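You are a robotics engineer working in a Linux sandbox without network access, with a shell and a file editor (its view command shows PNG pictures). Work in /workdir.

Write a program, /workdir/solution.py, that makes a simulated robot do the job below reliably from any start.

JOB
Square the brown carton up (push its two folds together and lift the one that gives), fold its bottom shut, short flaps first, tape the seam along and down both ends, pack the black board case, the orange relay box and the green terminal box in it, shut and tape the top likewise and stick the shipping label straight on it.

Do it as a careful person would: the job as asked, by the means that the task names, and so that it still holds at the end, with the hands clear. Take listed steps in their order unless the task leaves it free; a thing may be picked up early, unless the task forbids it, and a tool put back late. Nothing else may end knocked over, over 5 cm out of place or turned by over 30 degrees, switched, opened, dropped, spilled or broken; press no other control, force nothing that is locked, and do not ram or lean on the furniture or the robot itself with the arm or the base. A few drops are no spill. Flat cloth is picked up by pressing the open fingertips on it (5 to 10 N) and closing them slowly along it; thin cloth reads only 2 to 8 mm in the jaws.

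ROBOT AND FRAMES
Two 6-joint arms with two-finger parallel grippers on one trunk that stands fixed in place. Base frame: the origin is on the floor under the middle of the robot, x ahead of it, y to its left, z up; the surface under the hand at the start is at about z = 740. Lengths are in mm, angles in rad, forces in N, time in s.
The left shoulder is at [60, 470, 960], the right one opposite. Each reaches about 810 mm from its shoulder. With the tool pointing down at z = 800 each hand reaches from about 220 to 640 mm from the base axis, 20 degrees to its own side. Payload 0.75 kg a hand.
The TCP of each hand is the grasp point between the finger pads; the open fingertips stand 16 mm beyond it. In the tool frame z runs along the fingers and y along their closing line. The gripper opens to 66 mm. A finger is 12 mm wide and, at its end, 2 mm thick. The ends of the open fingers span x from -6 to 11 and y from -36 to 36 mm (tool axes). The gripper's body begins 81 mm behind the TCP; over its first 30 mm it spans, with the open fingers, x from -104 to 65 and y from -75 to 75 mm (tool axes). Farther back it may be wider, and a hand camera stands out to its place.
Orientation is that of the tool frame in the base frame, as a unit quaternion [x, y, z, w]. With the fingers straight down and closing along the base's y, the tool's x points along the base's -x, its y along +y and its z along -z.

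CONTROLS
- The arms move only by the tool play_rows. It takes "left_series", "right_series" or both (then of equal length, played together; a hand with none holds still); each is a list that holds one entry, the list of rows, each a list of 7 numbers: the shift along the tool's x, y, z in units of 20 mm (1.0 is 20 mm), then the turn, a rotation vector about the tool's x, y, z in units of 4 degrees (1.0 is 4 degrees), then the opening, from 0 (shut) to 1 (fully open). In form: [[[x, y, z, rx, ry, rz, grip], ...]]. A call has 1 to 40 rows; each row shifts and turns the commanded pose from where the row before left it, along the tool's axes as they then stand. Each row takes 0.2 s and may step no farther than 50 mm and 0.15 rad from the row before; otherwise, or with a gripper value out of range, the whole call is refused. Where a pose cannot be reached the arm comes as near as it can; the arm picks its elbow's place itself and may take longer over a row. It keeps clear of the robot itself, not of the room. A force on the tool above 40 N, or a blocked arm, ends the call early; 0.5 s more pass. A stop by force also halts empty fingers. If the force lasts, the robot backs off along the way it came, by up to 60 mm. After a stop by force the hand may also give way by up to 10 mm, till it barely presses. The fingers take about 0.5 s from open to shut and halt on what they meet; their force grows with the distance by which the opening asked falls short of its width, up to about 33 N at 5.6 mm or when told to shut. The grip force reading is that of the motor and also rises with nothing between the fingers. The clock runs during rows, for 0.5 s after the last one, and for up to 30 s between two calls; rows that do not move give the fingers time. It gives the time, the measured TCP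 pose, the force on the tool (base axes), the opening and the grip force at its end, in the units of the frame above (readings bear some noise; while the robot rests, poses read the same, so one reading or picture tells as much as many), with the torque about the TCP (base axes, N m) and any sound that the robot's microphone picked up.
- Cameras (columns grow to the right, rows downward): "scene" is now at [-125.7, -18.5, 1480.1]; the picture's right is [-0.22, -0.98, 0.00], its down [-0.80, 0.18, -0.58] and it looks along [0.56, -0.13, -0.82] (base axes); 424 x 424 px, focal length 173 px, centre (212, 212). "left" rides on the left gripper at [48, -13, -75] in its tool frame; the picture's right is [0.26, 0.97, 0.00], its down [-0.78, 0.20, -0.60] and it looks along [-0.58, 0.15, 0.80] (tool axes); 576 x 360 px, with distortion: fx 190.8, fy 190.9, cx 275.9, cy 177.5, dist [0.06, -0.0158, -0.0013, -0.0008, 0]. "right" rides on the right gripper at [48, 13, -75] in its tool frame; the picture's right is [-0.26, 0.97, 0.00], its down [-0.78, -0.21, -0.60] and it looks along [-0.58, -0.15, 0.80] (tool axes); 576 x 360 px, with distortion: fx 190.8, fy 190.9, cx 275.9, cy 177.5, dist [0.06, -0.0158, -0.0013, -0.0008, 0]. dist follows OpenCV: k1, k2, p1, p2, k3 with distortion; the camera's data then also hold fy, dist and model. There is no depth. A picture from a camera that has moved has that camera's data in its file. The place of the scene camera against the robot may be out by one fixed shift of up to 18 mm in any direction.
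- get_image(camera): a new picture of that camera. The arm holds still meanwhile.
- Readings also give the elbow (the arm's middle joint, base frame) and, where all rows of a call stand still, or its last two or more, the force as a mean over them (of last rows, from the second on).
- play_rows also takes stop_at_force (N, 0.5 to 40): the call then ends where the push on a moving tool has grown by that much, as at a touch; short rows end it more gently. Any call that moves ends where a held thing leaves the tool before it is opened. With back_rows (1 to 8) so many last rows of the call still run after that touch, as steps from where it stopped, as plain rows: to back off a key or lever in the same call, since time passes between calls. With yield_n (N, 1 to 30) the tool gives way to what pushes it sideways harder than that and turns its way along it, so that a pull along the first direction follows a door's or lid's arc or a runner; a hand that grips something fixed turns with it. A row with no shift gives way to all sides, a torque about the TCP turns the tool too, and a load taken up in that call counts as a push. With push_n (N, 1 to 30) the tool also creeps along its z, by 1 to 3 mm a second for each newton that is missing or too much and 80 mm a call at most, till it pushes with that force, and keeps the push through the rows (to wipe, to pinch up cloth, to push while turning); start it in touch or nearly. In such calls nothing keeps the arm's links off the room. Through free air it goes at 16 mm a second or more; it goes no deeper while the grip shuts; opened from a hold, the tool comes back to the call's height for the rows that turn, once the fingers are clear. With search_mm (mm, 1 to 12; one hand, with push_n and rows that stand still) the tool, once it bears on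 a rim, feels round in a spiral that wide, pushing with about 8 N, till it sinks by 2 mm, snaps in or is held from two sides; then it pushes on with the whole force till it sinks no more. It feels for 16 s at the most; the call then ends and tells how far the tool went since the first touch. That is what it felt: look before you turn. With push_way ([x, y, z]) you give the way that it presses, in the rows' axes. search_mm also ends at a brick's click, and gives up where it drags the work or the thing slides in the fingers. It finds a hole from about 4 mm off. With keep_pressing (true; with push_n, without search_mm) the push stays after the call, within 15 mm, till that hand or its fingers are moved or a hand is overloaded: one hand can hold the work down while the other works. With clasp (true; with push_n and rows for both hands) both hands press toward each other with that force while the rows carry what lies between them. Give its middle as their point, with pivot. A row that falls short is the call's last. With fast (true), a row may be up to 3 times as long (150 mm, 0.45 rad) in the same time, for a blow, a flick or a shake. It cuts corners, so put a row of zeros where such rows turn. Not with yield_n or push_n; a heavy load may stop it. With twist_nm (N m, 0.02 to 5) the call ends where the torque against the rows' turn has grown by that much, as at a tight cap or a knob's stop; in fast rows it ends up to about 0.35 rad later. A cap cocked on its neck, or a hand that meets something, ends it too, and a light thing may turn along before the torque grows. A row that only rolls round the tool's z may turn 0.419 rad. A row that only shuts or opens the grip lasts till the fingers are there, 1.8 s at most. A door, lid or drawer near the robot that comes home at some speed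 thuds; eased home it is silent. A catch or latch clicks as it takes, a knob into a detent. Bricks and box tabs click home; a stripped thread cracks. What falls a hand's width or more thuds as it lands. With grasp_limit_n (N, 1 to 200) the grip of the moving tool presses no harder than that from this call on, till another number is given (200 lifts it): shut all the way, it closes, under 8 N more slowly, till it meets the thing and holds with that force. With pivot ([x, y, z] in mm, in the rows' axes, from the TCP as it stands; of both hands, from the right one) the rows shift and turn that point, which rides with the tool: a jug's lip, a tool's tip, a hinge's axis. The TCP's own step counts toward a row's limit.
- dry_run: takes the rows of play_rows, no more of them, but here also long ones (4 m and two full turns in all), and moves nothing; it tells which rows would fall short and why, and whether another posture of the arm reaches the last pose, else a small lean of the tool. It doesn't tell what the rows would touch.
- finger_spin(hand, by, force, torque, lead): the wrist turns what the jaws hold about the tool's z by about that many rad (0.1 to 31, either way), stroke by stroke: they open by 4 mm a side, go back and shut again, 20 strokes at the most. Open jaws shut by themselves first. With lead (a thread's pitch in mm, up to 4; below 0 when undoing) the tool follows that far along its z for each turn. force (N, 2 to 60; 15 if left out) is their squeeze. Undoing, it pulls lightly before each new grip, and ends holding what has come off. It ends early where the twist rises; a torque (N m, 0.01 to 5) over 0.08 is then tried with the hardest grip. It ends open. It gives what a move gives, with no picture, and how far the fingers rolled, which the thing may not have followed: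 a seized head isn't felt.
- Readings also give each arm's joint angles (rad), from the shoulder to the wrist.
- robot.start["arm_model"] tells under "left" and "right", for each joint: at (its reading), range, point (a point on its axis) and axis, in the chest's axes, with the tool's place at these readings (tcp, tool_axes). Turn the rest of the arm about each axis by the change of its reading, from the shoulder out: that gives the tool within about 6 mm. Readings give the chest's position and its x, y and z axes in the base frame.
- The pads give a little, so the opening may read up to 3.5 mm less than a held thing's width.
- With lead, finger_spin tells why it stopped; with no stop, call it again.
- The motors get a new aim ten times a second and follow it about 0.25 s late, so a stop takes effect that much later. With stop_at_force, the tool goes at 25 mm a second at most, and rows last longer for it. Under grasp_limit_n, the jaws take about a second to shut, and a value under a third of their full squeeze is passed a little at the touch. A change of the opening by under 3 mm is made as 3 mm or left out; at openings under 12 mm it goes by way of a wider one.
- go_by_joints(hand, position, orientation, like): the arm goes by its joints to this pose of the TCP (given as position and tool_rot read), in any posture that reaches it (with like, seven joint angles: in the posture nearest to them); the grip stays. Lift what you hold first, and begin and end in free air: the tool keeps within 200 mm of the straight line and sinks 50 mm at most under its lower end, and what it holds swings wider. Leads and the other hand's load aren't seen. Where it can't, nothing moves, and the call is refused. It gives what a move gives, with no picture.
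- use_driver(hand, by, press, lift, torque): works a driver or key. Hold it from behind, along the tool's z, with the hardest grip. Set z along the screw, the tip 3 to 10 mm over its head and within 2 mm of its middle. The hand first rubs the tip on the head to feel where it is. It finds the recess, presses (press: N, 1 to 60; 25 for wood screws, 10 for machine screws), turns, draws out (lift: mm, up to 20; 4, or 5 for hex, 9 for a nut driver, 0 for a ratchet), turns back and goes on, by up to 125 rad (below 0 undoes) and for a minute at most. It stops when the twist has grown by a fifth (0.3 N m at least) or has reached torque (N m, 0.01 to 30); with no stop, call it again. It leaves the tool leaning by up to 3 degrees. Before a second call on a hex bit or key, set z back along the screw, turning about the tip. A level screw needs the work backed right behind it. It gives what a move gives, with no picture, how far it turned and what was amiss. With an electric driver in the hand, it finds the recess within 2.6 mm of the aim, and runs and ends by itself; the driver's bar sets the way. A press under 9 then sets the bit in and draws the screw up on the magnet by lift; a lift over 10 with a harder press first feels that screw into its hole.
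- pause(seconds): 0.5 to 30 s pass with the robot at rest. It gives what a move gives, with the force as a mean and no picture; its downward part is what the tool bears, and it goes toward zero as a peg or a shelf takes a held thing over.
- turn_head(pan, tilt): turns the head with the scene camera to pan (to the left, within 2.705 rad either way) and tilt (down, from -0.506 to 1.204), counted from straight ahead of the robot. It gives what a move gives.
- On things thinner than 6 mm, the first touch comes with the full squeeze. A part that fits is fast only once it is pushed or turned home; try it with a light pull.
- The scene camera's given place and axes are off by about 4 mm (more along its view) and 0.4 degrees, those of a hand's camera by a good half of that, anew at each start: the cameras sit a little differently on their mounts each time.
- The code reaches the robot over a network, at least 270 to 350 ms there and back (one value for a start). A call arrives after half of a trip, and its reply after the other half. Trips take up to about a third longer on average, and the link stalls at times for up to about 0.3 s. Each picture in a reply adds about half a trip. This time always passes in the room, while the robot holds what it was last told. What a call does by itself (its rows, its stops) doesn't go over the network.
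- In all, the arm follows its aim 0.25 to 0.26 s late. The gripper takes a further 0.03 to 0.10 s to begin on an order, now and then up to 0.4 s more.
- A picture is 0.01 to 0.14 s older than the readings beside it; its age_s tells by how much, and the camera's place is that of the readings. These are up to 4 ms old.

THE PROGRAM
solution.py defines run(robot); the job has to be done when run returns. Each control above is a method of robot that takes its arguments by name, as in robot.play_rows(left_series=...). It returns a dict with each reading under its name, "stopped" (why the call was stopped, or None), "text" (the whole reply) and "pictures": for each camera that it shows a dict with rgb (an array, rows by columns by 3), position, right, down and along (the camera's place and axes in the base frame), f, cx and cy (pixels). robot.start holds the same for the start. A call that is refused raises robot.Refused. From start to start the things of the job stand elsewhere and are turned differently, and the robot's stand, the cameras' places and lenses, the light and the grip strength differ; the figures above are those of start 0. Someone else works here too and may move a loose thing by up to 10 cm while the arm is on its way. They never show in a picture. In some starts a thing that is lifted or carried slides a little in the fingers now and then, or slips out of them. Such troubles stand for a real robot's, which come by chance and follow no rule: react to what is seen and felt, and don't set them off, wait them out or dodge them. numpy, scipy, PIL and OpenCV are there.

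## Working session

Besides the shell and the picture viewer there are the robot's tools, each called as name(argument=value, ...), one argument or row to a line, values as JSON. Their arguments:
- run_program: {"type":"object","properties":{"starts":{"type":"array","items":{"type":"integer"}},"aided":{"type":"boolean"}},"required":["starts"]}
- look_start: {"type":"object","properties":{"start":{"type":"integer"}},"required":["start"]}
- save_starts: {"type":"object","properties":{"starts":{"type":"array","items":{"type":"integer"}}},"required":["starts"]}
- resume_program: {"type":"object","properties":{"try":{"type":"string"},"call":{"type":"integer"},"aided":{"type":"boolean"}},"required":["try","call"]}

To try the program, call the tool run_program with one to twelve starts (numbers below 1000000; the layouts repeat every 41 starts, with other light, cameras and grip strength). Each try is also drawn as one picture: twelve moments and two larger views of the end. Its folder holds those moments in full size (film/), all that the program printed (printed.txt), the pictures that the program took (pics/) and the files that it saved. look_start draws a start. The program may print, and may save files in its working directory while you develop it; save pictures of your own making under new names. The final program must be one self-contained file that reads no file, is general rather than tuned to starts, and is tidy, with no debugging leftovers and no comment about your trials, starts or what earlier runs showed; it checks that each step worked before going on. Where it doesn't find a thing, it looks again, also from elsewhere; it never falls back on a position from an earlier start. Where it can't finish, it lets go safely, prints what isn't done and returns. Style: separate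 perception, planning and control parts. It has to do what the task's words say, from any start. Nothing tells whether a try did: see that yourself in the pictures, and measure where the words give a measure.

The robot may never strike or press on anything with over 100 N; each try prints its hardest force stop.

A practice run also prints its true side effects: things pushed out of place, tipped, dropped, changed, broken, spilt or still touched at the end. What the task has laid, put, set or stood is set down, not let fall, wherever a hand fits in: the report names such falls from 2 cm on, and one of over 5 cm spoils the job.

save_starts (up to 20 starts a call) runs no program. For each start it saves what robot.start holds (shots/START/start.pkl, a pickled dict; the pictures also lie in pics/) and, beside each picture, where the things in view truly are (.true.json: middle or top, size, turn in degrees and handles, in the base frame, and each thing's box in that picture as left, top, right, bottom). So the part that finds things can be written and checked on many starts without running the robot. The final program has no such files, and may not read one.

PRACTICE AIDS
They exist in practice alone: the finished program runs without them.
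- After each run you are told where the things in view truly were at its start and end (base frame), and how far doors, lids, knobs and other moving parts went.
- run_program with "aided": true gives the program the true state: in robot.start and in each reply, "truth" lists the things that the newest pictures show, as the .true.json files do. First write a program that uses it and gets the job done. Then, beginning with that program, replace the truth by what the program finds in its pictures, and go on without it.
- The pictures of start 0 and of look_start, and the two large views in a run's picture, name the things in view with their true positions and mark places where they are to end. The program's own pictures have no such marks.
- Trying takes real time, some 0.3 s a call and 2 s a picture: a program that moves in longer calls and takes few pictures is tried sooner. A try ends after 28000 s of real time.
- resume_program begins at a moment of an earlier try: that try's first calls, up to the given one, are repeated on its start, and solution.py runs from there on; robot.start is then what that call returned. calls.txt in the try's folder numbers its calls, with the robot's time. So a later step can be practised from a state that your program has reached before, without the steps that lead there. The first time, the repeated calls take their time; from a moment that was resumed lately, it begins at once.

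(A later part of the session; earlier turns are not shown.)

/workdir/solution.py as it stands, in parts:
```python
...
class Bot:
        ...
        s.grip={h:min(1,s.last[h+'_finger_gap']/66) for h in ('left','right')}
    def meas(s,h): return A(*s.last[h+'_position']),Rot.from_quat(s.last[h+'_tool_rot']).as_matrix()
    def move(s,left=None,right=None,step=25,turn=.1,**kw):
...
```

```bash
cd /workdir; cat > src/geo.py <<'E'
import numpy as np
import cv2
from scipy.spatial.transform import Rotation

# ---------------------------------------------------------------- geometry
X, Y, Z = np.eye(3)
HANDS = ("left", "right")


def vec(*v):
    return np.array(v, float)


def unit(v):
    v = np.asarray(v, float)
    return v / np.linalg.norm(v)


def rot(axis, degrees):
    return Rotation.from_rotvec(unit(axis) * np.radians(degrees)).as_matrix()


def rotvec(R):
    return Rotation.from_matrix(R).as_rotvec()


def from_rotvec(v):
    return Rotation.from_rotvec(v).as_matrix()


def axes(z, x=None, y=None):
    """Right-handed axes with the given z, and x (or y) as near as can be to the one given."""
    z = unit(z)
    if x is not None:
        x = unit(x - z * (x @ z))
        y = np.cross(z, x)
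    else:
        y = unit(y - z * (y @ z))
        x = np.cross(y, z)
    return np.column_stack([x, y, z])


class Pose:
    """A place and an orientation; a @ b chains two, a @ points carries points."""

    def __init__(self, p=(0, 0, 0), R=np.eye(3)):
        self.p, self.R = np.array(p, float), np.array(R, float)

    def __matmul__(self, other):
        if isinstance(other, Pose):
            return Pose(self.p + self.R @ other.p, self.R @ other.R)
        return np.asarray(other, float) @ self.R.T + self.p

    def inv(self):
        return Pose(-self.R.T @ self.p, self.R.T)

    def shifted(self, d):
        return Pose(self.p + d, self.R)

    def backed(self, mm):
        return Pose(self.p - mm * self.R[:, 2], self.R)

    def turned(self, R, about):
        return Pose(about + R @ (self.p - about), R @ self.R)

    def toward(self, other, t):
        return Pose(self.p + t * (other.p - self.p), self.R @ from_rotvec(t * rotvec(self.R.T @ other.R)))

    def gap(self, other):
        """Distance (mm) and angle (degrees) to another pose."""
        return np.linalg.norm(other.p - self.p), np.degrees(np.linalg.norm(rotvec(self.R.T @ other.R)))


def wrap(degrees, period=360):
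    return (degrees + period / 2) % period - period / 2


# ---------------------------------------------------------------- arm kinematics
SHOULDER = {"left": vec(60, 470, 960), "right": vec(60, -470, 960)}
SENSE = {"left": -1, "right": 1}
ELBOW_OFFSET, UPPER_ARM, FOREARM, HAND_LENGTH = 59.55, 300.0, 300.0, 199.7
JOINT_LOW = vec(-3.054, -1.815, 0.035, -3.054, -1.833, -3.054)
JOINT_HIGH = vec(3.054, 1.222, 3.107, 3.054, 2.199, 3.054)


def _rz(a):
    c, s = np.cos(a), np.sin(a)
    return np.array([[c, -s, 0], [s, c, 0], [0, 0, 1]])


def _ry(a):
    c, s = np.cos(a), np.sin(a)
    return np.array([[c, 0, s], [0, 1, 0], [-s, 0, c]])


def arm_chain(hand, q):
    """Elbow, wrist and tool pose at the six joint angles q."""
    s = SENSE[hand]
    R = _rz(s * q[0]) @ _ry(q[1])
    elbow = SHOULDER[hand] + R @ vec(ELBOW_OFFSET, 0, UPPER_ARM)
    R = R @ _ry(q[2])
    wrist = elbow + FOREARM * R[:, 2]
    R = R @ _rz(s * q[3]) @ _ry(q[4]) @ _rz(s * q[5])
    return elbow, wrist, Pose(wrist + HAND_LENGTH * R[:, 2], R)


def solve_arm(hand, pose, near=None):
    """Elbow-up joint angles for a tool pose, the wrist as near as can be to `near`; None if too far."""
    s = SENSE[hand]
    w = pose.p - HAND_LENGTH * pose.R[:, 2] - SHOULDER[hand]
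    upper, bend = np.hypot(ELBOW_OFFSET, UPPER_ARM), np.arctan2(ELBOW_OFFSET, UPPER_ARM)
    c = (w @ w - upper ** 2 - FOREARM ** 2) / (2 * upper * FOREARM)
    if abs(c) > 1:
        return None
    knee = np.arccos(c)
    swing = np.arctan2(w[1], w[0])
    lift = np.arctan2(np.hypot(w[0], w[1]), w[2]) - np.arctan2(FOREARM * np.sin(knee), upper + FOREARM * c)
    M = (_rz(swing) @ _ry(lift + knee)).T @ pose.R
    a, b, g = np.arctan2(M[1, 2], M[0, 2]), np.arccos(np.clip(M[2, 2], -1, 1)), np.arctan2(M[2, 1], -M[2, 0])
    near = vec(0, 0, 0, 0, 1, 0) if near is None else near
    options = []
    for wrist in ((a, b, g), (a + np.pi, -b, g + np.pi)):
        q = vec(s * swing, lift - bend, knee + bend, s * wrist[0], wrist[1], s * wrist[2])
        q[[3, 5]] = near[[3, 5]] + wrap(q[[3, 5]] - near[[3, 5]], 2 * np.pi)
        options.append(q)
    return min(options, key=lambda q: np.abs(q - near)[3:].sum())


def joint_room(q):
    """How far (rad) the nearest joint is from its end, or the elbow from being stretched."""
    if q is None:
        return -1.0
    return min((q - JOINT_LOW).min(), (JOINT_HIGH - q).min(), q[2] - 0.3)
E
cat > src/dev.py <<'E'
import json, pickle, os, time
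np.set_printoptions(precision=1,suppress=True,linewidth=200)
LOG=open('log.txt','w')
def log(*a): print(*a,file=LOG,flush=True)
CAMP={'left':vec(48,-13,-75),'right':vec(48,13,-75)}
def _o(M):
    u,s,vt=np.linalg.svd(M); return u@vt
CAMR={'left':_o(np.column_stack([vec(.26,.97,0),vec(-.78,.2,-.6),vec(-.58,.15,.8)])),'right':_o(np.column_stack([vec(-.26,.97,0),vec(-.78,-.21,-.6),vec(-.58,-.15,.8)]))}
def look_pose(h,eye,target,down):
    return Pose(eye,axes(np.asarray(target,float)-eye,y=down))@Pose(CAMP[h],CAMR[h]).inv()
class Bot:
    def __init__(s,robot):
        s.r=robot; s.last=robot.start; s.T={}; s.n=0; s.rec=[]
        s.cmd={h:s.meas(h) for h in HANDS}
        s.grip={h:min(1,s.last[h+'_finger_gap']/66) for h in HANDS}
        s.note(robot.start)
    def note(s,r):
        for t in r.get('truth') or []: s.T[t['name']]=t
        s.seen={t['name'] for t in r.get('truth') or []}
    def meas(s,h): return Pose(s.last[h+'_position'],Rotation.from_quat(s.last[h+'_tool_rot']).as_matrix())
    def q(s,h): return np.delete(np.array(s.last[h+'_joint angles']),2)
    def state(s):
        o=''
        for n in sorted(s.seen):
            t=s.T[n]
            if 'now' in t: o+=' '+''.join(w[0] for w in n.split()[2:]).upper()+'=%d'%t['now']
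        for n in ('brown carton','blue tape gun'):
            if n in s.seen: t=s.T[n]; o+=' | %s %s y%d t%s'%(n[:5],[int(x) for x in t['centre']],t['yaw'],t.get('tilt'))
        return o
    def call(s,name,**kw):
        s.n+=1; r=getattr(s.r,name)(**kw); s.note(r)
        if 'left_position' in r: s.last=r
        return r
    def go(s,left=None,right=None,step=25,turn=.1,hold=0,quiet=False,**kw):
        """left/right: list of Pose or (Pose,grip) or grip"""
        W={h:(t if isinstance(t,list) else [t]) for h,t in (('left',left),('right',right)) if t is not None}
        m=max(len(w) for w in W.values()); rows={h:[] for h in W}
        qs={h:s.q(h) for h in W}; room={h:9 for h in W}; trace={h:[] for h in W}
        for i in range(m):
            T={};n=1
            for h,w in W.items():
                t=w[min(i,len(w)-1)]
                if isinstance(t,Pose): t=(t,s.grip[h])
                elif not isinstance(t,tuple): t=(s.cmd[h],t)
                T[h]=t; d,a=s.cmd[h].gap(t[0]); n=max(n,int(np.ceil(d/step-1e-6)),int(np.ceil(np.radians(a)/turn-1e-6)))
            for h,(t,g) in T.items():
                a=s.cmd[h]; prev=a
                for k in range(1,n+1):
                    c=a.toward(t,k/n); d=prev.inv()@c; prev=c
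                    rows[h].append([float(x) for x in (*(d.p/20),*(rotvec(d.R)/np.radians(4)),g)]); trace[h].append(c)
                    q=solve_arm(h,c,qs[h]); room[h]=min(room[h],joint_room(q))
                    if q is not None: qs[h]=q
                s.cmd[h]=t; s.grip[h]=g
        for h in W: rows[h]+=[[0,0,0,0,0,0,float(s.grip[h])]]*hold
        for i in range(0,len(rows[h]),40):
            r=s.call('play_rows',**{h+'_series':[rows[h][i:i+40]] for h in rows},**kw)
            if r['stopped']: break
        extra=[l for l in r['text'].split('\n') if not l.startswith(('time_s','left_','right_','chest','head','left joints','right joints'))]
        for h in W:
            m=s.meas(h)
            if not quiet: log('#%d'%s.n,h[0],'at',m.p,'err',m.p-s.cmd[h].p,'%.1f'%m.gap(s.cmd[h])[1],'F',r[h+'_wrist_force'],'gap',r[h+'_finger_gap'],('ROOM %.2f q %s'%(room[h],np.round(s.q(h),2).tolist()) if room[h]<.05 else ''))
            if r['stopped'] or any('short' in l for l in extra): s.cmd[h]=m
        if not quiet or extra: log('    ',s.state(),*extra, r['stopped'] or '')
        return r
    def joints(s,h,pose,near=None):
        q=solve_arm(h,pose,near); log('joints',h,np.round(q,2).tolist())
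        r=s.call('go_by_joints',hand=h,position=pose.p.tolist(),orientation=Rotation.from_matrix(pose.R).as_quat().tolist(),like=np.insert(q,2,0).tolist())
        s.cmd[h]=pose; log('#%d'%s.n,h[0],'at',s.meas(h).p,'err',s.meas(h).p-pose.p,r['stopped'])
    def pic(s,c,tag=''):
        r=s.call('get_image',camera=c); p=r['pictures'][c]
        s.rec.append(dict(n=s.n,cam=c,tag=tag,pic=p,truth=r.get('truth'),last={k:v for k,v in s.last.items() if k not in ('pictures','truth','text')}))
        pickle.dump(s.rec,open('rec.pkl','wb')); log('#%d pic'%s.n,c,tag,s.state())
        return p
E
cat > v/show.py <<'E'
import sys,pickle,glob,numpy as np,cv2
# show.py run cols scale [indices]
run=sorted(glob.glob(f'runs/{sys.argv[1]}*'))[-1] if sys.argv[1]!='last' else sorted(glob.glob('runs/*'),key=lambda s:int(s.split('/')[1].split('_')[0]))[-1]
rec=pickle.load(open(run+'/rec.pkl','rb')); cols=int(sys.argv[2]); sc=float(sys.argv[3])
idx=range(len(rec))
if len(sys.argv)>4:
    idx=[]
    for a in sys.argv[4:]:
        if ':' in a: x,y=a.split(':'); idx+=list(range(len(rec)))[slice(int(x) if x else None,int(y) if y else None)]
        elif a.lstrip('-').isdigit(): idx.append(int(a)%len(rec))
        else: idx+=[i for i,r in enumerate(rec) if a in r['tag'] or a==r['cam']]
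W,H=int(576*sc),int(360*sc); ims=[]
for i in idx:
    r=rec[i]; p=r['pic']; im=p['rgb']
    if isinstance(im,bytes): im=cv2.imdecode(np.frombuffer(im,np.uint8),1)
    if r['cam']=='scene':
        d=np.array([400,-150,850.])-p['position']; z=d@p['along']; u=p['cx']+p['f']*(d@p['right'])/z; v=p['cy']+p['f']*(d@p['down'])/z
        k=W/(p['f']*1000/z); M=np.array([[k,0,W/2-k*u],[0,k,H/2-k*v]]); im=cv2.warpAffine(im,M,(W,H),flags=cv2.INTER_CUBIC)
    else:
        im=cv2.resize(im[::-1,::-1] if p['down'][2]>-.3 else im,(W,H),interpolation=cv2.INTER_CUBIC if sc>1 else cv2.INTER_AREA)
    im=np.ascontiguousarray(im); cv2.putText(im,f"{i} #{r['n']} {r['cam'][0]} {r['tag']}",(4,14),0,.5,(255,255,0),1,cv2.LINE_AA); ims.append(im)
while len(ims)%cols: ims.append(np.zeros((H,W,3),np.uint8))
cv2.imwrite('v/a.png',np.vstack([np.hstack(ims[i:i+cols]) for i in range(0,len(ims),cols)])[:,:,::-1]); print(run,len(rec))
E
cat > mk <<'E'
#!/bin/bash
cd /workdir; cat src/geo.py src/dev.py "$@" > solution.py; python3 -m py_compile solution.py; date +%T
E
cat > lg <<'E'
#!/bin/bash
cd /workdir; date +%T; d=$(ls -d runs/* | sort -t/ -k2 -n | tail -1); echo $d; cat $d/log.txt
E
chmod +x mk lg
cat > exp/e2.py <<'E'
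def run(robot):
    b=Bot(robot)
    # start 5: gun 453,-396 yaw 11
    G=Pose([453,-396,740],rot(Z,11))
    nose=G@vec(135,-10,30)
    b.go(left=Pose([300,250,1000],b.cmd['left'].R))
    for eye,tg,dn in ((vec(20,0,260),vec(20,0,30),X),(vec(120,0,170),vec(110,0,30),X),(vec(-60,0,200),vec(-60,0,30),X),(vec(60,-90,120),vec(130,0,50),vec(1,1,1)),(vec(120,90,130),vec(130,0,50),vec(0,-1,1)),(vec(210,30,160),vec(130,0,40),vec(0,-1,0))):
        P=look_pose('right',G@eye,G@tg,G.R@dn)
        b.go(right=[Pose(b.cmd['right'].p*[1,1,0]+[0,0,930],b.cmd['right'].R),Pose(P.p*[1,1,0]+[0,0,930],P.R),P],step=40); b.pic('right','gun')
    b.go(right=Pose(b.cmd['right'].p*[1,1,0]+[0,0,1000],b.cmd['right'].R))
    R=axes(-Z,x=-X)
    b.go(right=Pose([330,-120,950],R))
    b.go(left=look_pose('left',vec(330,130,1010),vec(330,-120,1060),Z),step=40); b.pic('left','hand')
    b.go(right=Pose([330,-120,950],rot(Z,90)@R)); b.pic('left','hand')
    b.go(right=0.); b.go(right=0.); b.pic('left','hand'); b.pic('right','shut')
    b.go(right=Pose([330,-120,950],R)); b.pic('left','hand')
    b.go(right=Pose([330,-120,950],rot(Z,-90)@R)); b.pic('left','hand')
E
./mk exp/e2.py
```

```text
18:58:04
```

run_program(
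  starts=[5],
  aided=true,
)

```text
start 5: the program ran to its end; ended at 54 s after 27 calls; force stops 0; side effects: none; picture: runs/006_start5/film.png
truly, at the start (base frame, mm): black board case middle [373.0, 312.0, 753.0], turned -4.0 degrees; brown carton inside top [438.0, -21.0, 818.0], turned -126.0 degrees; orange relay box middle [340.0, 151.0, 757.0], turned 79.0 degrees; green terminal box middle [436.0, 206.0, 755.0], turned 1.0 degrees; shipping label middle [594.0, 204.0, 815.0], turned -94.0 degrees; brown carton back bottom flap middle [314.0, -117.0, 751.0], turned to 0.0 degrees (shut 90.0, open 0.0); brown carton back wall middle [384.0, -168.0, 751.0], turned to 178.0 degrees (shut 90.0, open 0.0); brown carton front bottom flap middle [402.0, 4.0, 742.0], turned to 0.0 degrees (shut 90.0, open 0.0); brown carton left bottom flap middle [425.0, 31.0, 748.0], turned to 0.0 degrees (shut 90.0, open 0.0); brown carton left wall middle [492.0, -18.0, 748.0], turned to 2.0 degrees (shut 90.0, open 0.0); brown carton back top flap middle [454.0, -218.0, 751.0], turned to 0.0 degrees (shut 90.0, open 0.0); brown carton front top flap middle [542.0, -97.0, 742.0], turned to 0.0 degrees (shut 90.0, open 0.0); brown carton left top flap middle [559.0, -66.0, 748.0], turned to 0.0 degrees (shut 90.0, open 0.0); label feeder middle [620.0, 202.0, 777.0], turned -94.0 degrees; blue tape gun middle [453.0, -396.0, 769.0], turned 11.0 degrees
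truly, at the end (base frame, mm): black board case middle [373.0, 312.0, 753.0], turned -4.0 degrees; brown carton inside top [438.0, -21.0, 818.0], turned -126.0 degrees; orange relay box middle [340.0, 151.0, 757.0], turned 79.0 degrees; green terminal box middle [436.0, 206.0, 755.0], turned 1.0 degrees; shipping label middle [594.0, 204.0, 815.0], turned -94.0 degrees; brown carton back bottom flap middle [314.0, -117.0, 751.0], turned to 0.0 degrees (shut 90.0, open 0.0); brown carton back wall middle [384.0, -168.0, 751.0], turned to 178.0 degrees (shut 90.0, open 0.0); brown carton back top flap middle [454.0, -218.0, 751.0], turned to 0.0 degrees (shut 90.0, open 0.0); brown carton front bottom flap middle [402.0, 4.0, 742.0], turned to 0.0 degrees (shut 90.0, open 0.0); brown carton left bottom flap middle [425.0, 31.0, 748.0], turned to 0.0 degrees (shut 90.0, open 0.0); brown carton left wall middle [492.0, -18.0, 748.0], turned to 2.0 degrees (shut 90.0, open 0.0); brown carton front top flap middle [542.0, -97.0, 742.0], turned to 0.0 degrees (shut 90.0, open 0.0); brown carton left top flap middle [559.0, -66.0, 748.0], turned to 0.0 degrees (shut 90.0, open 0.0); blue tape gun middle [452.0, -396.0, 769.0], turned 9.0 degrees; label feeder middle [620.0, 202.0, 777.0], turned -94.0 degrees
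truly, parts that move: brown carton back bottom flap turns from 90 (shut) to 0 (open) degrees: 0 at the start, 0 to 0 on the way, 0 at the end; brown carton back wall turns from 90 (shut) to 0 (open) degrees: 178 at the start, 178 to 178 on the way, 178 at the end; brown carton front bottom flap turns from 90 (shut) to 0 (open) degrees: 0 at the start, 0 to 0 on the way, 0 at the end; brown carton left bottom flap turns from 90 (shut) to 0 (open) degrees: 0 at the start, 0 to 0 on the way, 0 at the end; brown carton left wall turns from 90 (shut) to 0 (open) degrees: 2 at the start, 2 to 2 on the way, 2 at the end; brown carton back top flap turns from 90 (shut) to 0 (open) degrees: 0 at the start, 0 to 0 on the way, 0 at the end; brown carton front top flap turns from 90 (shut) to 0 (open) degrees: 0 at the start, 0 to 0 on the way, 0 at the end; brown carton left top flap turns from 90 (shut) to 0 (open) degrees: 0 at the start, 0 to 0 on the way, 0 at the end
```

```bash
cd /workdir; ./lg | grep -v '^    ' | cut -c1-200; python3 v/show.py last 3 1.1
```

```text
18:59:19
runs/006_start5
#1 l at [301.  249.4 997.2] err [ 1.  -0.6 -2.8] 0.4 F [6.4, -5.4, 1.9] gap 66.0 
#2 r at [ 468.5 -393.1  912.6] err [0.7 0.4 2.5] 0.8 F [-7.0, -0.5, 1.4] gap 66.0 
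#3 pic right gun  BBF=0 BTF=0 BW=178 FBF=0 FTF=0 LBF=0 LTF=0 LW=2 | blue  [453, -396, 769] y11 t0
#4 r at [ 502.2 -386.1  927.4] err [-57.5 -10.5 106.7] 3.8 F [-23.7, -4.6, -4.3] gap 66.0 ROOM -1.00 q [0.18, 0.89, 0.73, 0.01, 2.17, -0.27]
#5 pic right gun  BBF=0 BTF=0 BW=178 FBF=0 FTF=0 LBF=0 LTF=0 LW=2 | blue  [453, -396, 769] y11 t0
#6 r at [ 387.4 -409.   858.8] err [-1.9 -0.2  8.7] 0.5 F [2.0, 0.5, 3.1] gap 66.0 ROOM 0.02 q [0.18, 0.54, 1.63, -0.0, 1.62, -0.27]
#7 pic right gun  BBF=0 BTF=0 BW=178 FBF=0 FTF=0 LBF=0 RBF=0 RTF=0 RW=2 | blue  [453, -396, 769] y11 t0
#8 r at [ 558.2 -406.7  813.2] err [-4.1  0.1  4.5] 0.8 F [1.5, 1.4, 3.5] gap 66.0 
#9 pic right gun  BBF=0 BTF=0 BW=178 FBF=0 FTF=0 LBF=0 LTF=0 RTF=0 | blue  [453, -396, 769] y11 t0
#10 r at [ 567.5 -347.2  812.1] err [-5.2 -1.3  5.3] 0.7 F [1.1, 0.8, 4.4] gap 66.0 
#11 pic right gun  BBF=0 BTF=0 BW=178 FBF=0 FTF=0 LBF=0 LTF=0 LW=2 | blue  [452, -396, 769] y9 t0
#12 r at [ 583.6 -348.6  928.3] err [-23.6   0.5 102.1] 29.3 F [-7.2, -1.7, 0.0] gap 66.0 ROOM -1.00 q [0.2, 1.07, 0.26, 0.08, 2.04, 1.37]
#13 pic right gun  BBF=0 BTF=0 BW=178 FBF=0 FTF=0 LBF=0 LTF=0 LW=2 | blue  [452, -396, 769] y9 t0
#14 r at [ 583.1 -348.6  931.3] err [ -0.5   0.  -68.7] 0.1 F [-2.1, 0.9, -0.2] gap 66.0 ROOM -1.00 q [0.2, 1.08, 0.24, 0.08, 2.05, 1.37]
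#15 r at [ 329.5 -119.6  942.5] err [-0.5  0.4 -7.5] 1.1 F [8.1, 10.7, 0.2] gap 66.0 
#16 l at [ 327.6   43.4 1022.4] err [-2.7  2.5 -0.3] 0.7 F [-6.7, 5.0, -0.2] gap 66.0 
#17 pic left hand  BBF=0 BTF=0 BW=178 FBF=0 LBF=0 LTF=0 LW=2 | blue  [452, -396, 769] y9 t0
#18 r at [ 330.  -120.7  943.5] err [ 0.  -0.7 -6.5] 1.2 F [4.1, 5.7, -1.9] gap 66.0 
#19 pic left hand  BBF=0 BTF=0 BW=178 FBF=0 LBF=0 LTF=0 LW=2 | blue  [452, -396, 769] y9 t0
#20 r at [ 330.  -120.7  943.9] err [ 0.  -0.7 -6.1] 1.0 F [3.2, 4.1, -2.2] gap 0.0 
#21 r at [ 330.2 -120.7  944.1] err [ 0.2 -0.7 -5.9] 1.0 F [3.3, 4.1, -1.7] gap 0.0 
#22 pic left hand  BBF=0 BTF=0 BW=178 FBF=0 LBF=0 LTF=0 LW=2 | blue  [452, -396, 769] y9 t0
#23 pic right shut  BBF=0 BTF=0 BW=178 FBF=0 FTF=0 LBF=0 LTF=0 LW=2 | blue  [452, -396, 769] y9 t0
#24 r at [ 330.1 -120.7  944.8] err [ 0.1 -0.7 -5.2] 1.1 F [4.4, 6.1, 0.4] gap 0.0 
#25 pic left hand  BBF=0 BTF=0 BW=178 FBF=0 FTF=0 LBF=0 LTF=0 LW=2 | blue  [452, -396, 769] y9 t0
#26 r at [ 329.8 -121.6  944.2] err [-0.2 -1.6 -5.8] 1.2 F [1.7, 0.8, -2.7] gap 0.0 
#27 pic left hand  BBF=0 BTF=0 BW=178 FBF=0 FTF=0 LBF=0 LTF=0 LW=2 | blue  [452, -396, 769] y9 t0
runs/006_start5 12
```

View /workdir/v/a.png

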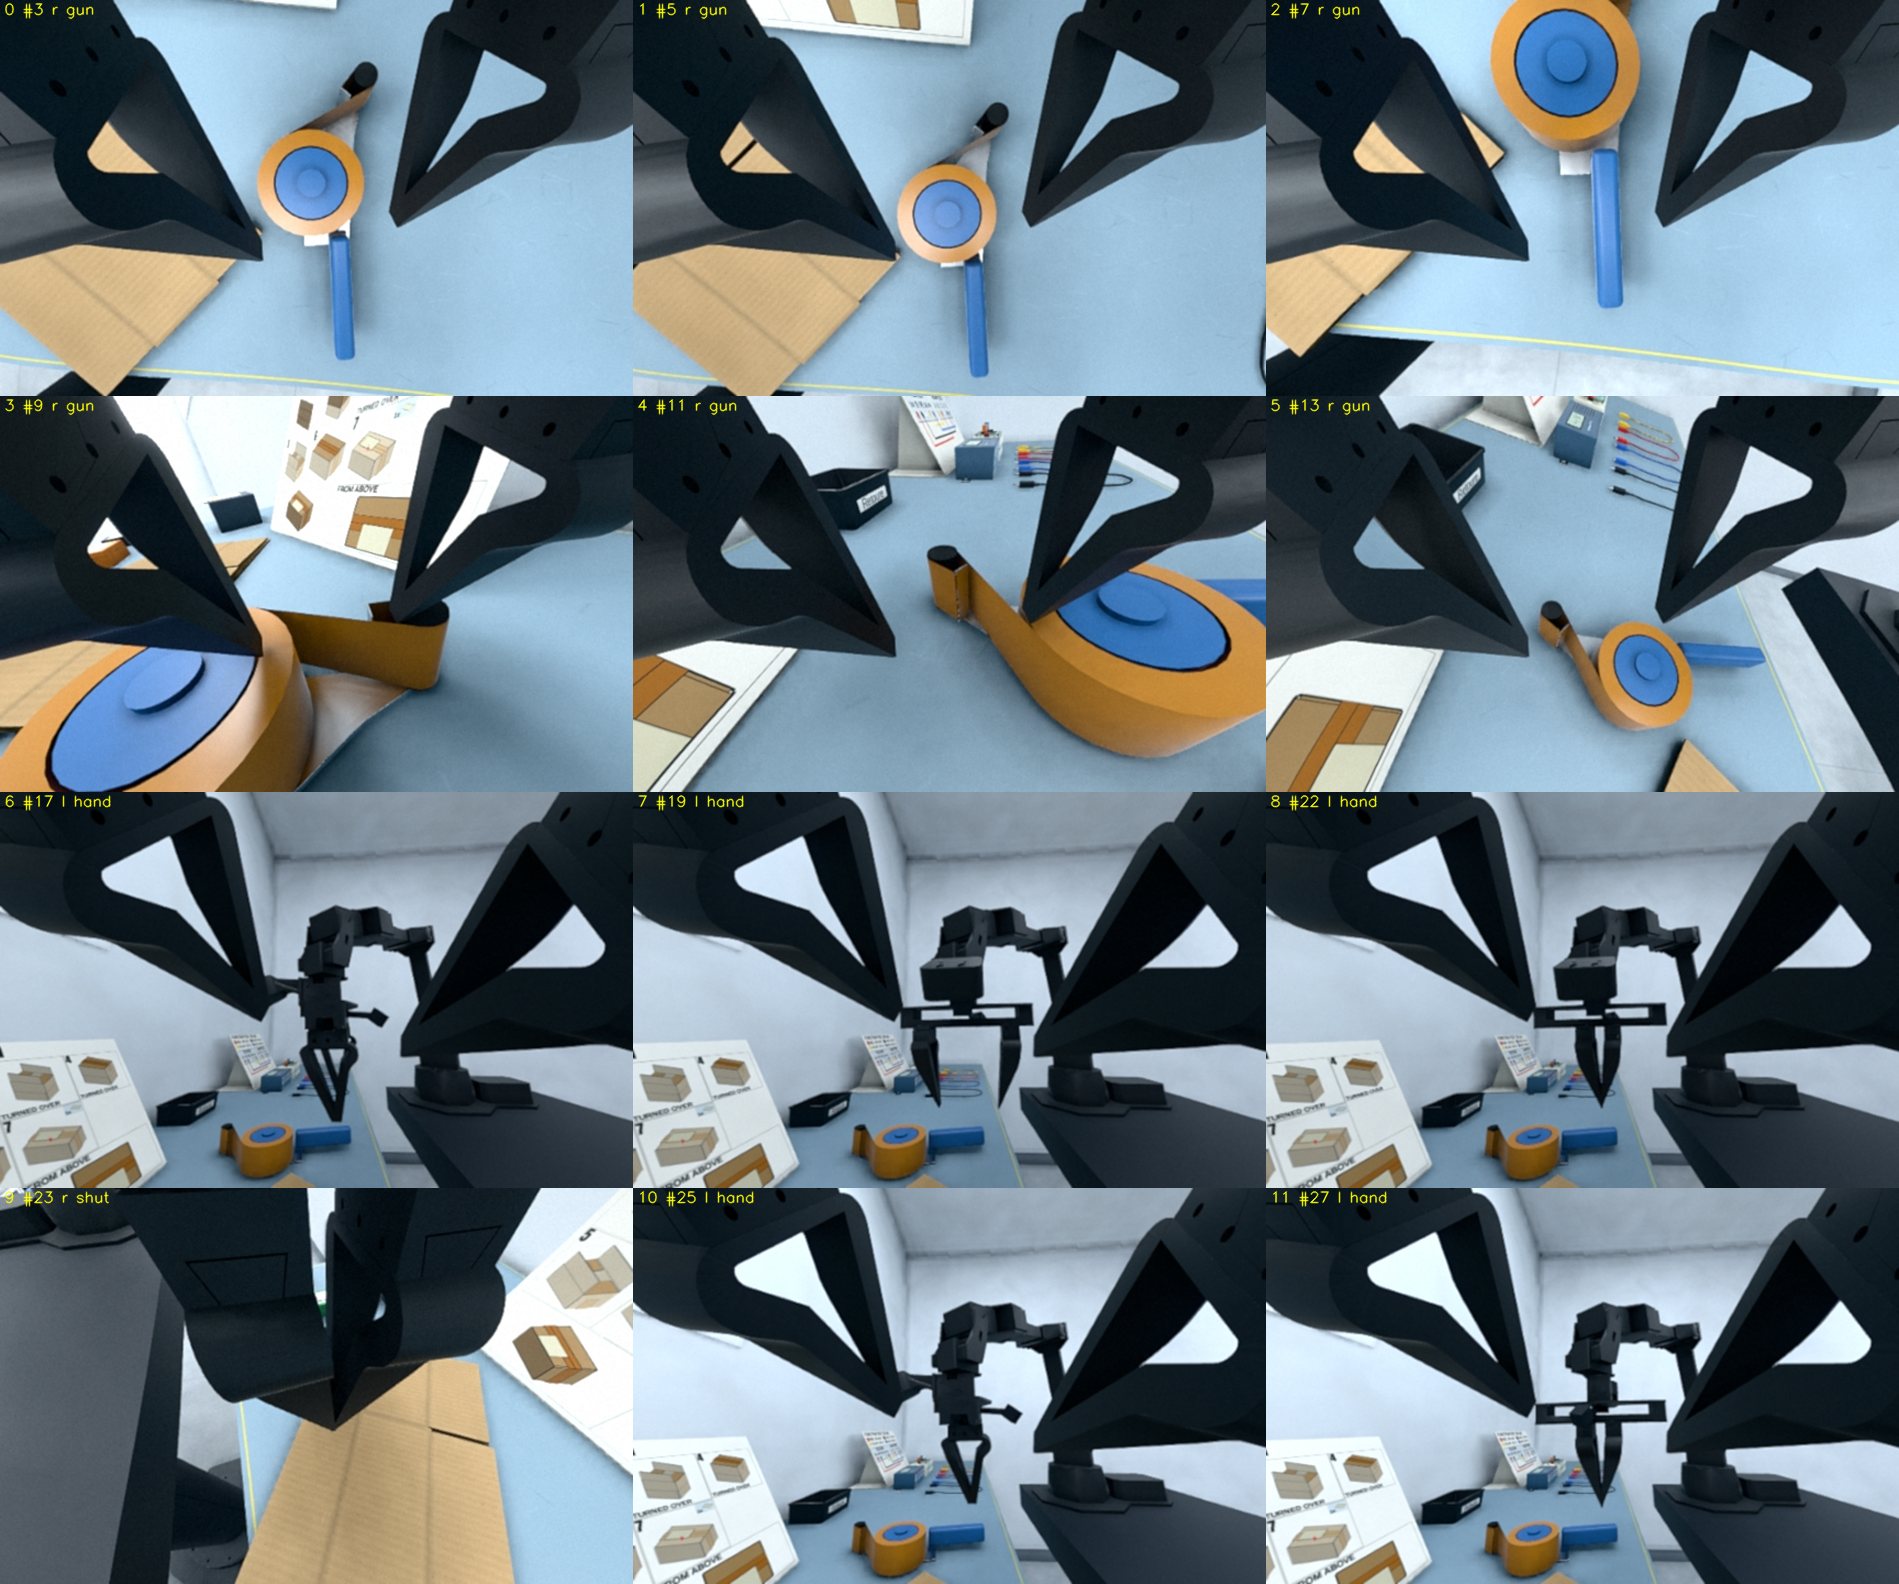

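```bash
cd /workdir; grep -A1 '^#4 ' runs/006_start5/log.txt | cut -c1-600; cat > v/cam.py <<'E'
import sys; sys.path.insert(0,'/workdir/src')
from geo import *
import pickle
np.set_printoptions(precision=1,suppress=True,linewidth=200)
def campose(p): return Pose(p['position'],np.column_stack([p['right'],p['down'],p['along']]))
def K(p): return np.array([[p['f'],0,p['cx']],[0,p.get('fy',p['f']),p['cy']],[0,0,1.]])
def proj(p,P,C=None):
    C=C or campose(p); c=C.inv()@np.asarray(P,float).reshape(-1,3)
    return cv2.projectPoints(c,np.zeros(3),np.zeros(3),K(p),np.array(p.get('dist',np.zeros(5)),float))[0].reshape(-1,2)
def ortho(p,F,xr,yr,s,C=None):
    """resample picture on the plane z=0 of frame F; x to the right, y up"""
    xs=np.arange(xr[0],xr[1],1/s); ys=np.arange(yr[1],yr[0],-1/s); gx,gy=np.meshgrid(xs,ys)
    uv=proj(p,F@np.stack([gx,gy,0*gx],-1).reshape(-1,3),C).reshape(*gx.shape,2).astype(np.float32)
    return cv2.remap(p['rgb'],uv[...,0],uv[...,1],cv2.INTER_CUBIC)
def grid(im,xr,yr,s,st=20):
    im=im.copy(); o=im.copy()
    for x in range(-1000,1000,st):
        if xr[0]<=x<xr[1]: cv2.line(o,(int((x-xr[0])*s),0),(int((x-xr[0])*s),im.shape[0]),(255,0,0),1); cv2.putText(im,str(x),(int((x-xr[0])*s)+2,12),0,.4,(255,0,255),1)
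        if yr[0]<x<=yr[1]: cv2.line(o,(0,int((yr[1]-x)*s)),(im.shape[1],int((yr[1]-x)*s)),(255,0,0),1); cv2.putText(im,str(x),(2,int((yr[1]-x)*s)-2),0,.4,(255,0,255),1)
    return cv2.addWeighted(im,.7,o,.3,0)
def save(im,n='v/a.png'): cv2.imwrite(n,im[:,:,::-1])
E
python3 - <<'E'
import sys; sys.path.insert(0,'v')
from cam import *
rec=pickle.load(open('runs/006_start5/rec.pkl','rb'))
xr,yr=(-180,180),(-90,90)
a=grid(ortho(rec[0]['pic'],Pose([453,-396,792],rot(Z,11)),xr,yr,3),xr,yr,3)
b=grid(ortho(rec[0]['pic'],Pose([453,-396,742],rot(Z,11)),xr,yr,3),xr,yr,3)
z=[cv2.resize(rec[i]['pic']['rgb'][::-1,::-1][y:y+108,x:x+144],None,fx=5,fy=5,interpolation=cv2.INTER_CUBIC) for i,x,y in ((3,290,165),(4,230,120))]
save(np.hstack([np.vstack([a,b]),np.vstack(z)]))
ims=[]
for i,(u,w) in ((6,(0,2)),(7,(1,2)),(8,(1,2)),(10,(0,2))):
    l=rec[i]['last']; T=Pose(l['right_position'],Rotation.from_quat(l['right_tool_rot']).as_matrix())
    F=T@Pose([0,0,0],axes(np.cross(np.eye(3)[u],-Z),x=np.eye(3)[u]))
    im=ortho(rec[i]['pic'],F,(-120,120),(-40,240),2); im=np.clip((im/255.)**.55*255,0,255).astype(np.uint8)
    ims.append(grid(im,(-120,120),(-40,240),2))
save(np.hstack(ims),'v/b.png')
E
```

```text
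#4 r at [ 502.2 -386.1  927.4] err [-57.5 -10.5 106.7] 3.8 F [-23.7, -4.6, -4.3] gap 66.0 ROOM -1.00 q [0.18, 0.89, 0.73, 0.01, 2.17, -0.27]
      BBF=0 BTF=0 BW=178 FBF=0 FTF=0 LBF=0 LTF=0 LW=2 | blue  [453, -396, 769] y11 t0 right hand out of reach, approached as far as the arm can: row 3 (row 3: joint 5 at its end (1 is at the shoulder); short by 31.0 mm and 0.017 rad) 
```

View /workdir/v/a.png

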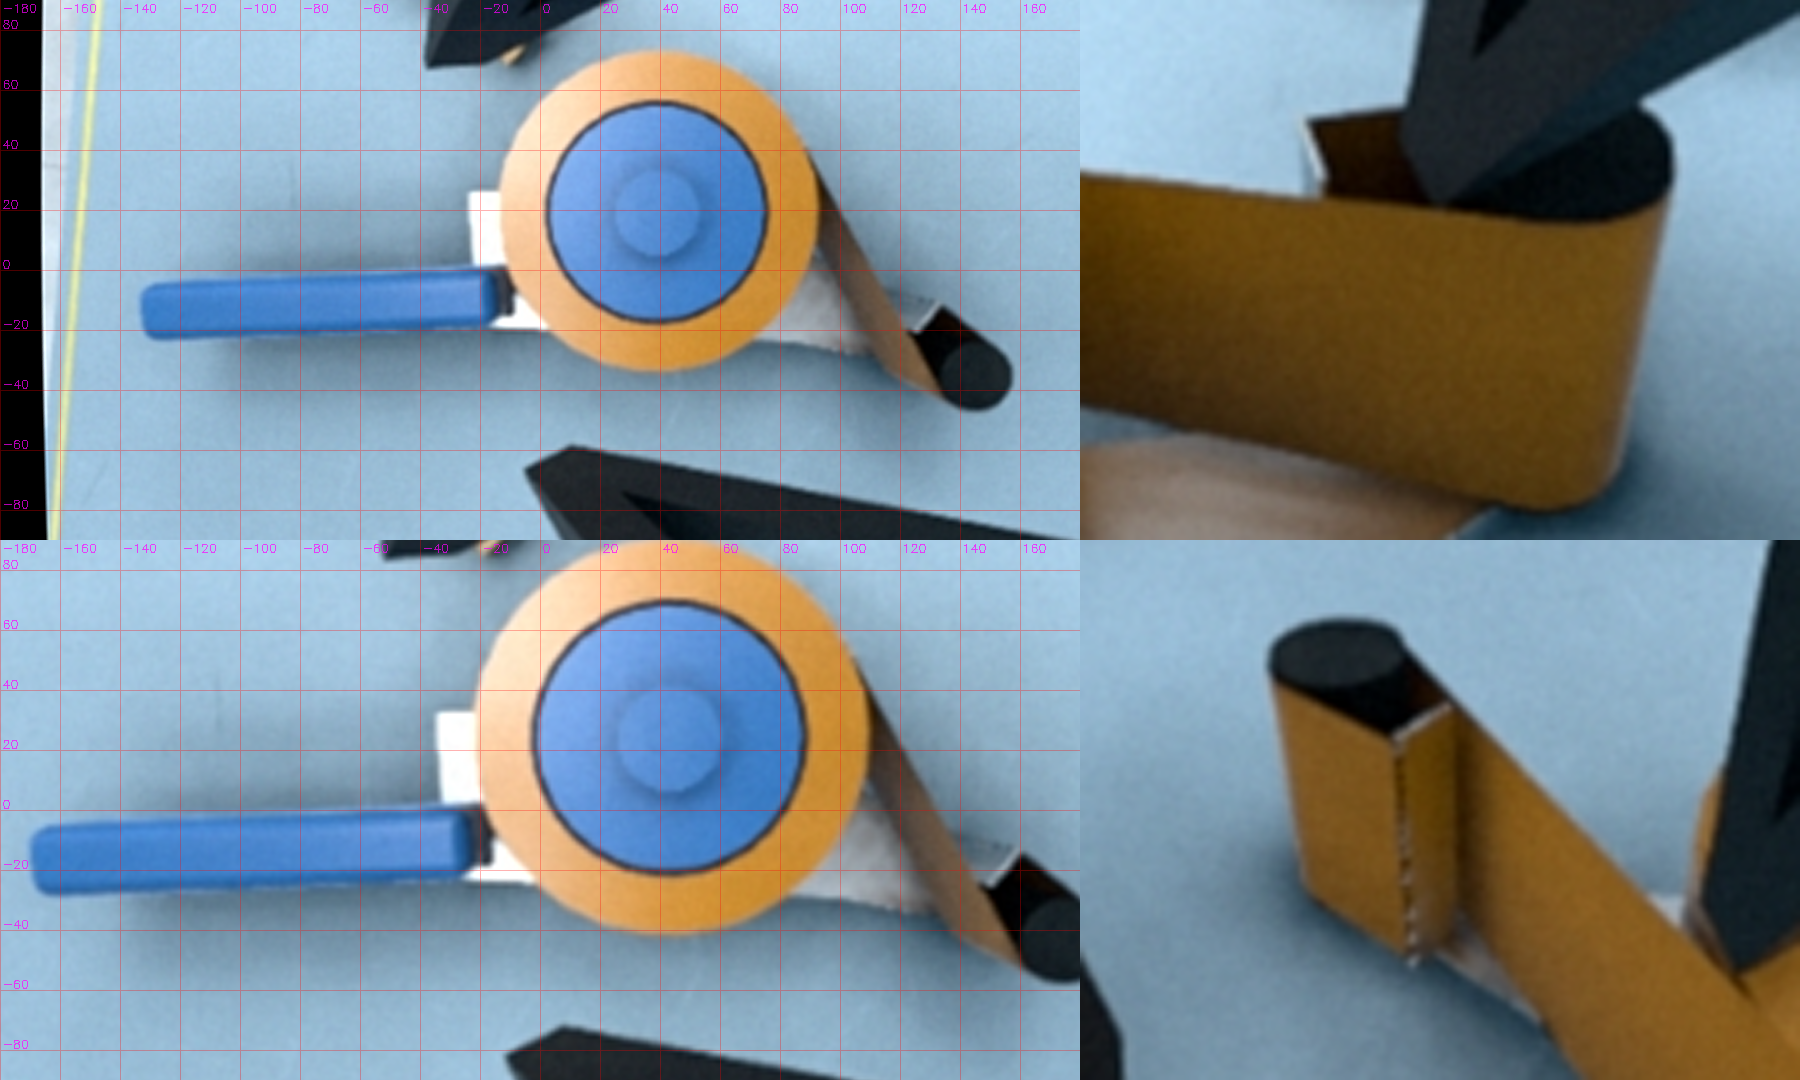

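View /workdir/v/b.png

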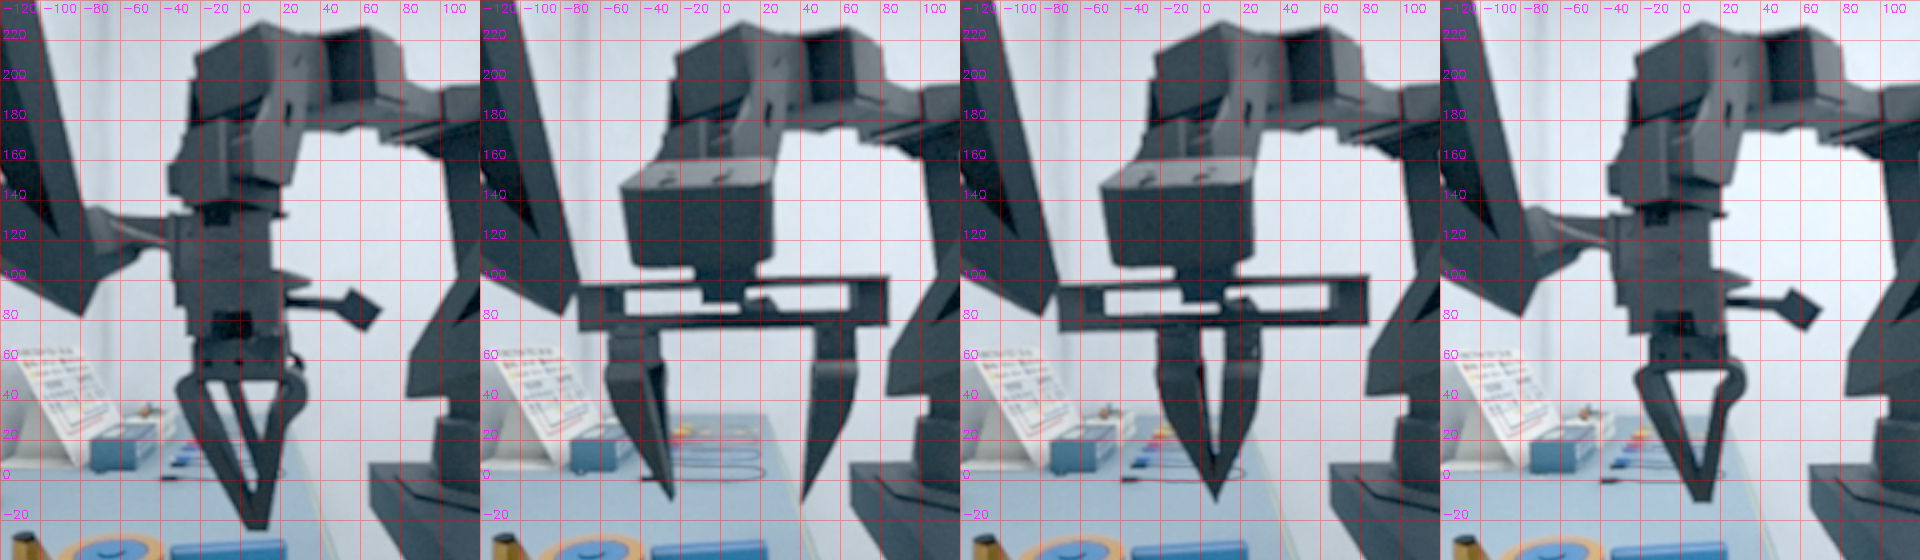

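```bash
cd /workdir; cat > exp/e3.py <<'E'
def tip(p,z,x=None,y=None):
    R=axes(z,x=x,y=y); return Pose(p-R@vec(0,0,16),R)
def run(robot):
    b=Bot(robot)
    t=b.T['brown carton']; C=Pose([*t['centre'][:2],740],rot(Z,t['yaw']))   # x toward right fold, y toward top (far)
    u,v=C.R[:,0],C.R[:,1]
    L=lambda s,z,til=35: tip(C@vec(s,0,z),rot(v,-til)@-Z,x=-v)
    Rr=lambda s,z,til=20: tip(C@vec(s,0,z),rot(v,til)@-Z,x=-v)
    b.go(left=(L(-130,60),0),right=(Rr(280,60),0),step=40)
    for z in (10,3,-2,-7,-12,-2):
        b.go(left=L(-130,z),right=Rr(280,z),step=8,hold=2)
    b.pic('left');b.pic('right')
    b.go(left=L(-112,-2),right=Rr(264,-2),step=5,hold=2)
    for s,z in ((258,-1),(252,0),(247,2),(243,5),(243,10),(243,20),(241,35)):
        b.go(right=Rr(s,z),left=L(-110,-2),step=4,hold=2)
    b.pic('left');b.pic('right');b.pic('scene')
    for th in range(20,111,10):
        a=np.radians(th)
        b.go(right=Rr(110+150*np.cos(a)-14,150*np.sin(a)),left=L(-110,-2),step=8,hold=1)
        if th in(50,90): b.pic('scene')
    b.pic('left');b.pic('right');b.pic('scene')
    b.go(right=Rr(200,190),step=10,hold=5)
    b.pic('scene')
    b.call('pause',seconds=5); b.pic('scene')
E
./mk exp/e3.py
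```

```text
19:00:45
```

run_program(
  starts=[7],
  aided=true,
)

```text
start 7: the program ran to its end; ended at 67 s after 39 calls; force stops 1, the hardest at 40 N; side effects: none; picture: runs/007_start7/film.png
truly, at the start (base frame, mm): brown carton middle [399.0, -81.0, 742.0], turned -76.0 degrees; black board case middle [317.0, 337.0, 753.0], turned 176.0 degrees; brown carton inside top [358.0, -91.0, 818.0], turned -76.0 degrees; orange relay box middle [457.0, 278.0, 757.0], turned -7.0 degrees; green terminal box middle [439.0, 171.0, 755.0], turned 124.0 degrees; shipping label middle [572.0, 174.0, 815.0], turned -93.0 degrees; label feeder middle [598.0, 173.0, 777.0], turned -93.0 degrees; brown carton left bottom flap middle [310.0, -67.0, 748.0], turned to 0.0 degrees (shut 90.0, open 0.0); brown carton front bottom flap middle [315.0, -102.0, 742.0], turned to 0.0 degrees (shut 90.0, open 0.0); brown carton left wall middle [390.0, -47.0, 748.0], turned to 2.0 degrees (shut 90.0, open 0.0); brown carton back bottom flap middle [351.0, -247.0, 751.0], turned to 0.0 degrees (shut 90.0, open 0.0); brown carton left top flap middle [470.0, -27.0, 748.0], turned to 0.0 degrees (shut 90.0, open 0.0); brown carton back wall middle [435.0, -227.0, 751.0], turned to 178.0 degrees (shut 90.0, open 0.0); brown carton front top flap middle [483.0, -60.0, 742.0], turned to 0.0 degrees (shut 90.0, open 0.0); brown carton back top flap middle [519.0, -206.0, 751.0], turned to 0.0 degrees (shut 90.0, open 0.0)
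truly, at the end (base frame, mm): brown carton middle [412.0, -64.0, 742.0], turned -81.0 degrees; black board case middle [317.0, 337.0, 753.0], turned 176.0 degrees; brown carton inside top [370.0, -71.0, 819.0], turned -81.0 degrees; orange relay box middle [457.0, 278.0, 757.0], turned -7.0 degrees; green terminal box middle [439.0, 171.0, 755.0], turned 124.0 degrees; shipping label middle [572.0, 174.0, 815.0], turned -93.0 degrees; brown carton left wall middle [406.0, -29.0, 748.0], turned to 2.0 degrees (shut 90.0, open 0.0); brown carton left top flap middle [487.0, -16.0, 748.0], turned to 0.2 degrees (shut 90.0, open 0.0); brown carton left bottom flap middle [325.0, -42.0, 748.0], turned to 0.2 degrees (shut 90.0, open 0.0); brown carton front top flap middle [497.0, -50.0, 742.0], turned to -0.1 degrees (shut 90.0, open 0.0); brown carton front bottom flap middle [326.0, -78.0, 742.0], turned to -0.1 degrees (shut 90.0, open 0.0); brown carton back wall middle [436.0, -212.0, 751.0], turned to 178.0 degrees (shut 90.0, open 0.0); brown carton back top flap middle [521.0, -198.0, 751.0], turned to 0.6 degrees (shut 90.0, open 0.0); brown carton back bottom flap middle [350.0, -226.0, 751.0], turned to 0.6 degrees (shut 90.0, open 0.0); label feeder middle [598.0, 173.0, 777.0], turned -93.0 degrees; blue tape gun middle [417.0, -462.0, 769.0], turned 8.0 degrees
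truly, parts that move: brown carton left bottom flap turns from 90 (shut) to 0 (open) degrees: 0 at the start, 0 to 0.2 on the way, 0.2 at the end; brown carton front bottom flap turns from 90 (shut) to 0 (open) degrees: 0 at the start, -0.1 to 0 on the way, -0.1 at the end; brown carton left wall turns from 90 (shut) to 0 (open) degrees: 2 at the start, 2 to 2.2 on the way, 2 at the end; brown carton back bottom flap turns from 90 (shut) to 0 (open) degrees: 0 at the start, 0 to 0.6 on the way, 0.6 at the end; brown carton left top flap turns from 90 (shut) to 0 (open) degrees: 0 at the start, 0 to 0.2 on the way, 0.2 at the end; brown carton back wall turns from 90 (shut) to 0 (open) degrees: 178 at the start, 177.8 to 178 on the way, 178 at the end; brown carton front top flap turns from 90 (shut) to 0 (open) degrees: 0 at the start, -0.1 to 0 on the way, -0.1 at the end; brown carton back top flap turns from 90 (shut) to 0 (open) degrees: 0 at the start, 0 to 0.6 on the way, 0.6 at the end
```

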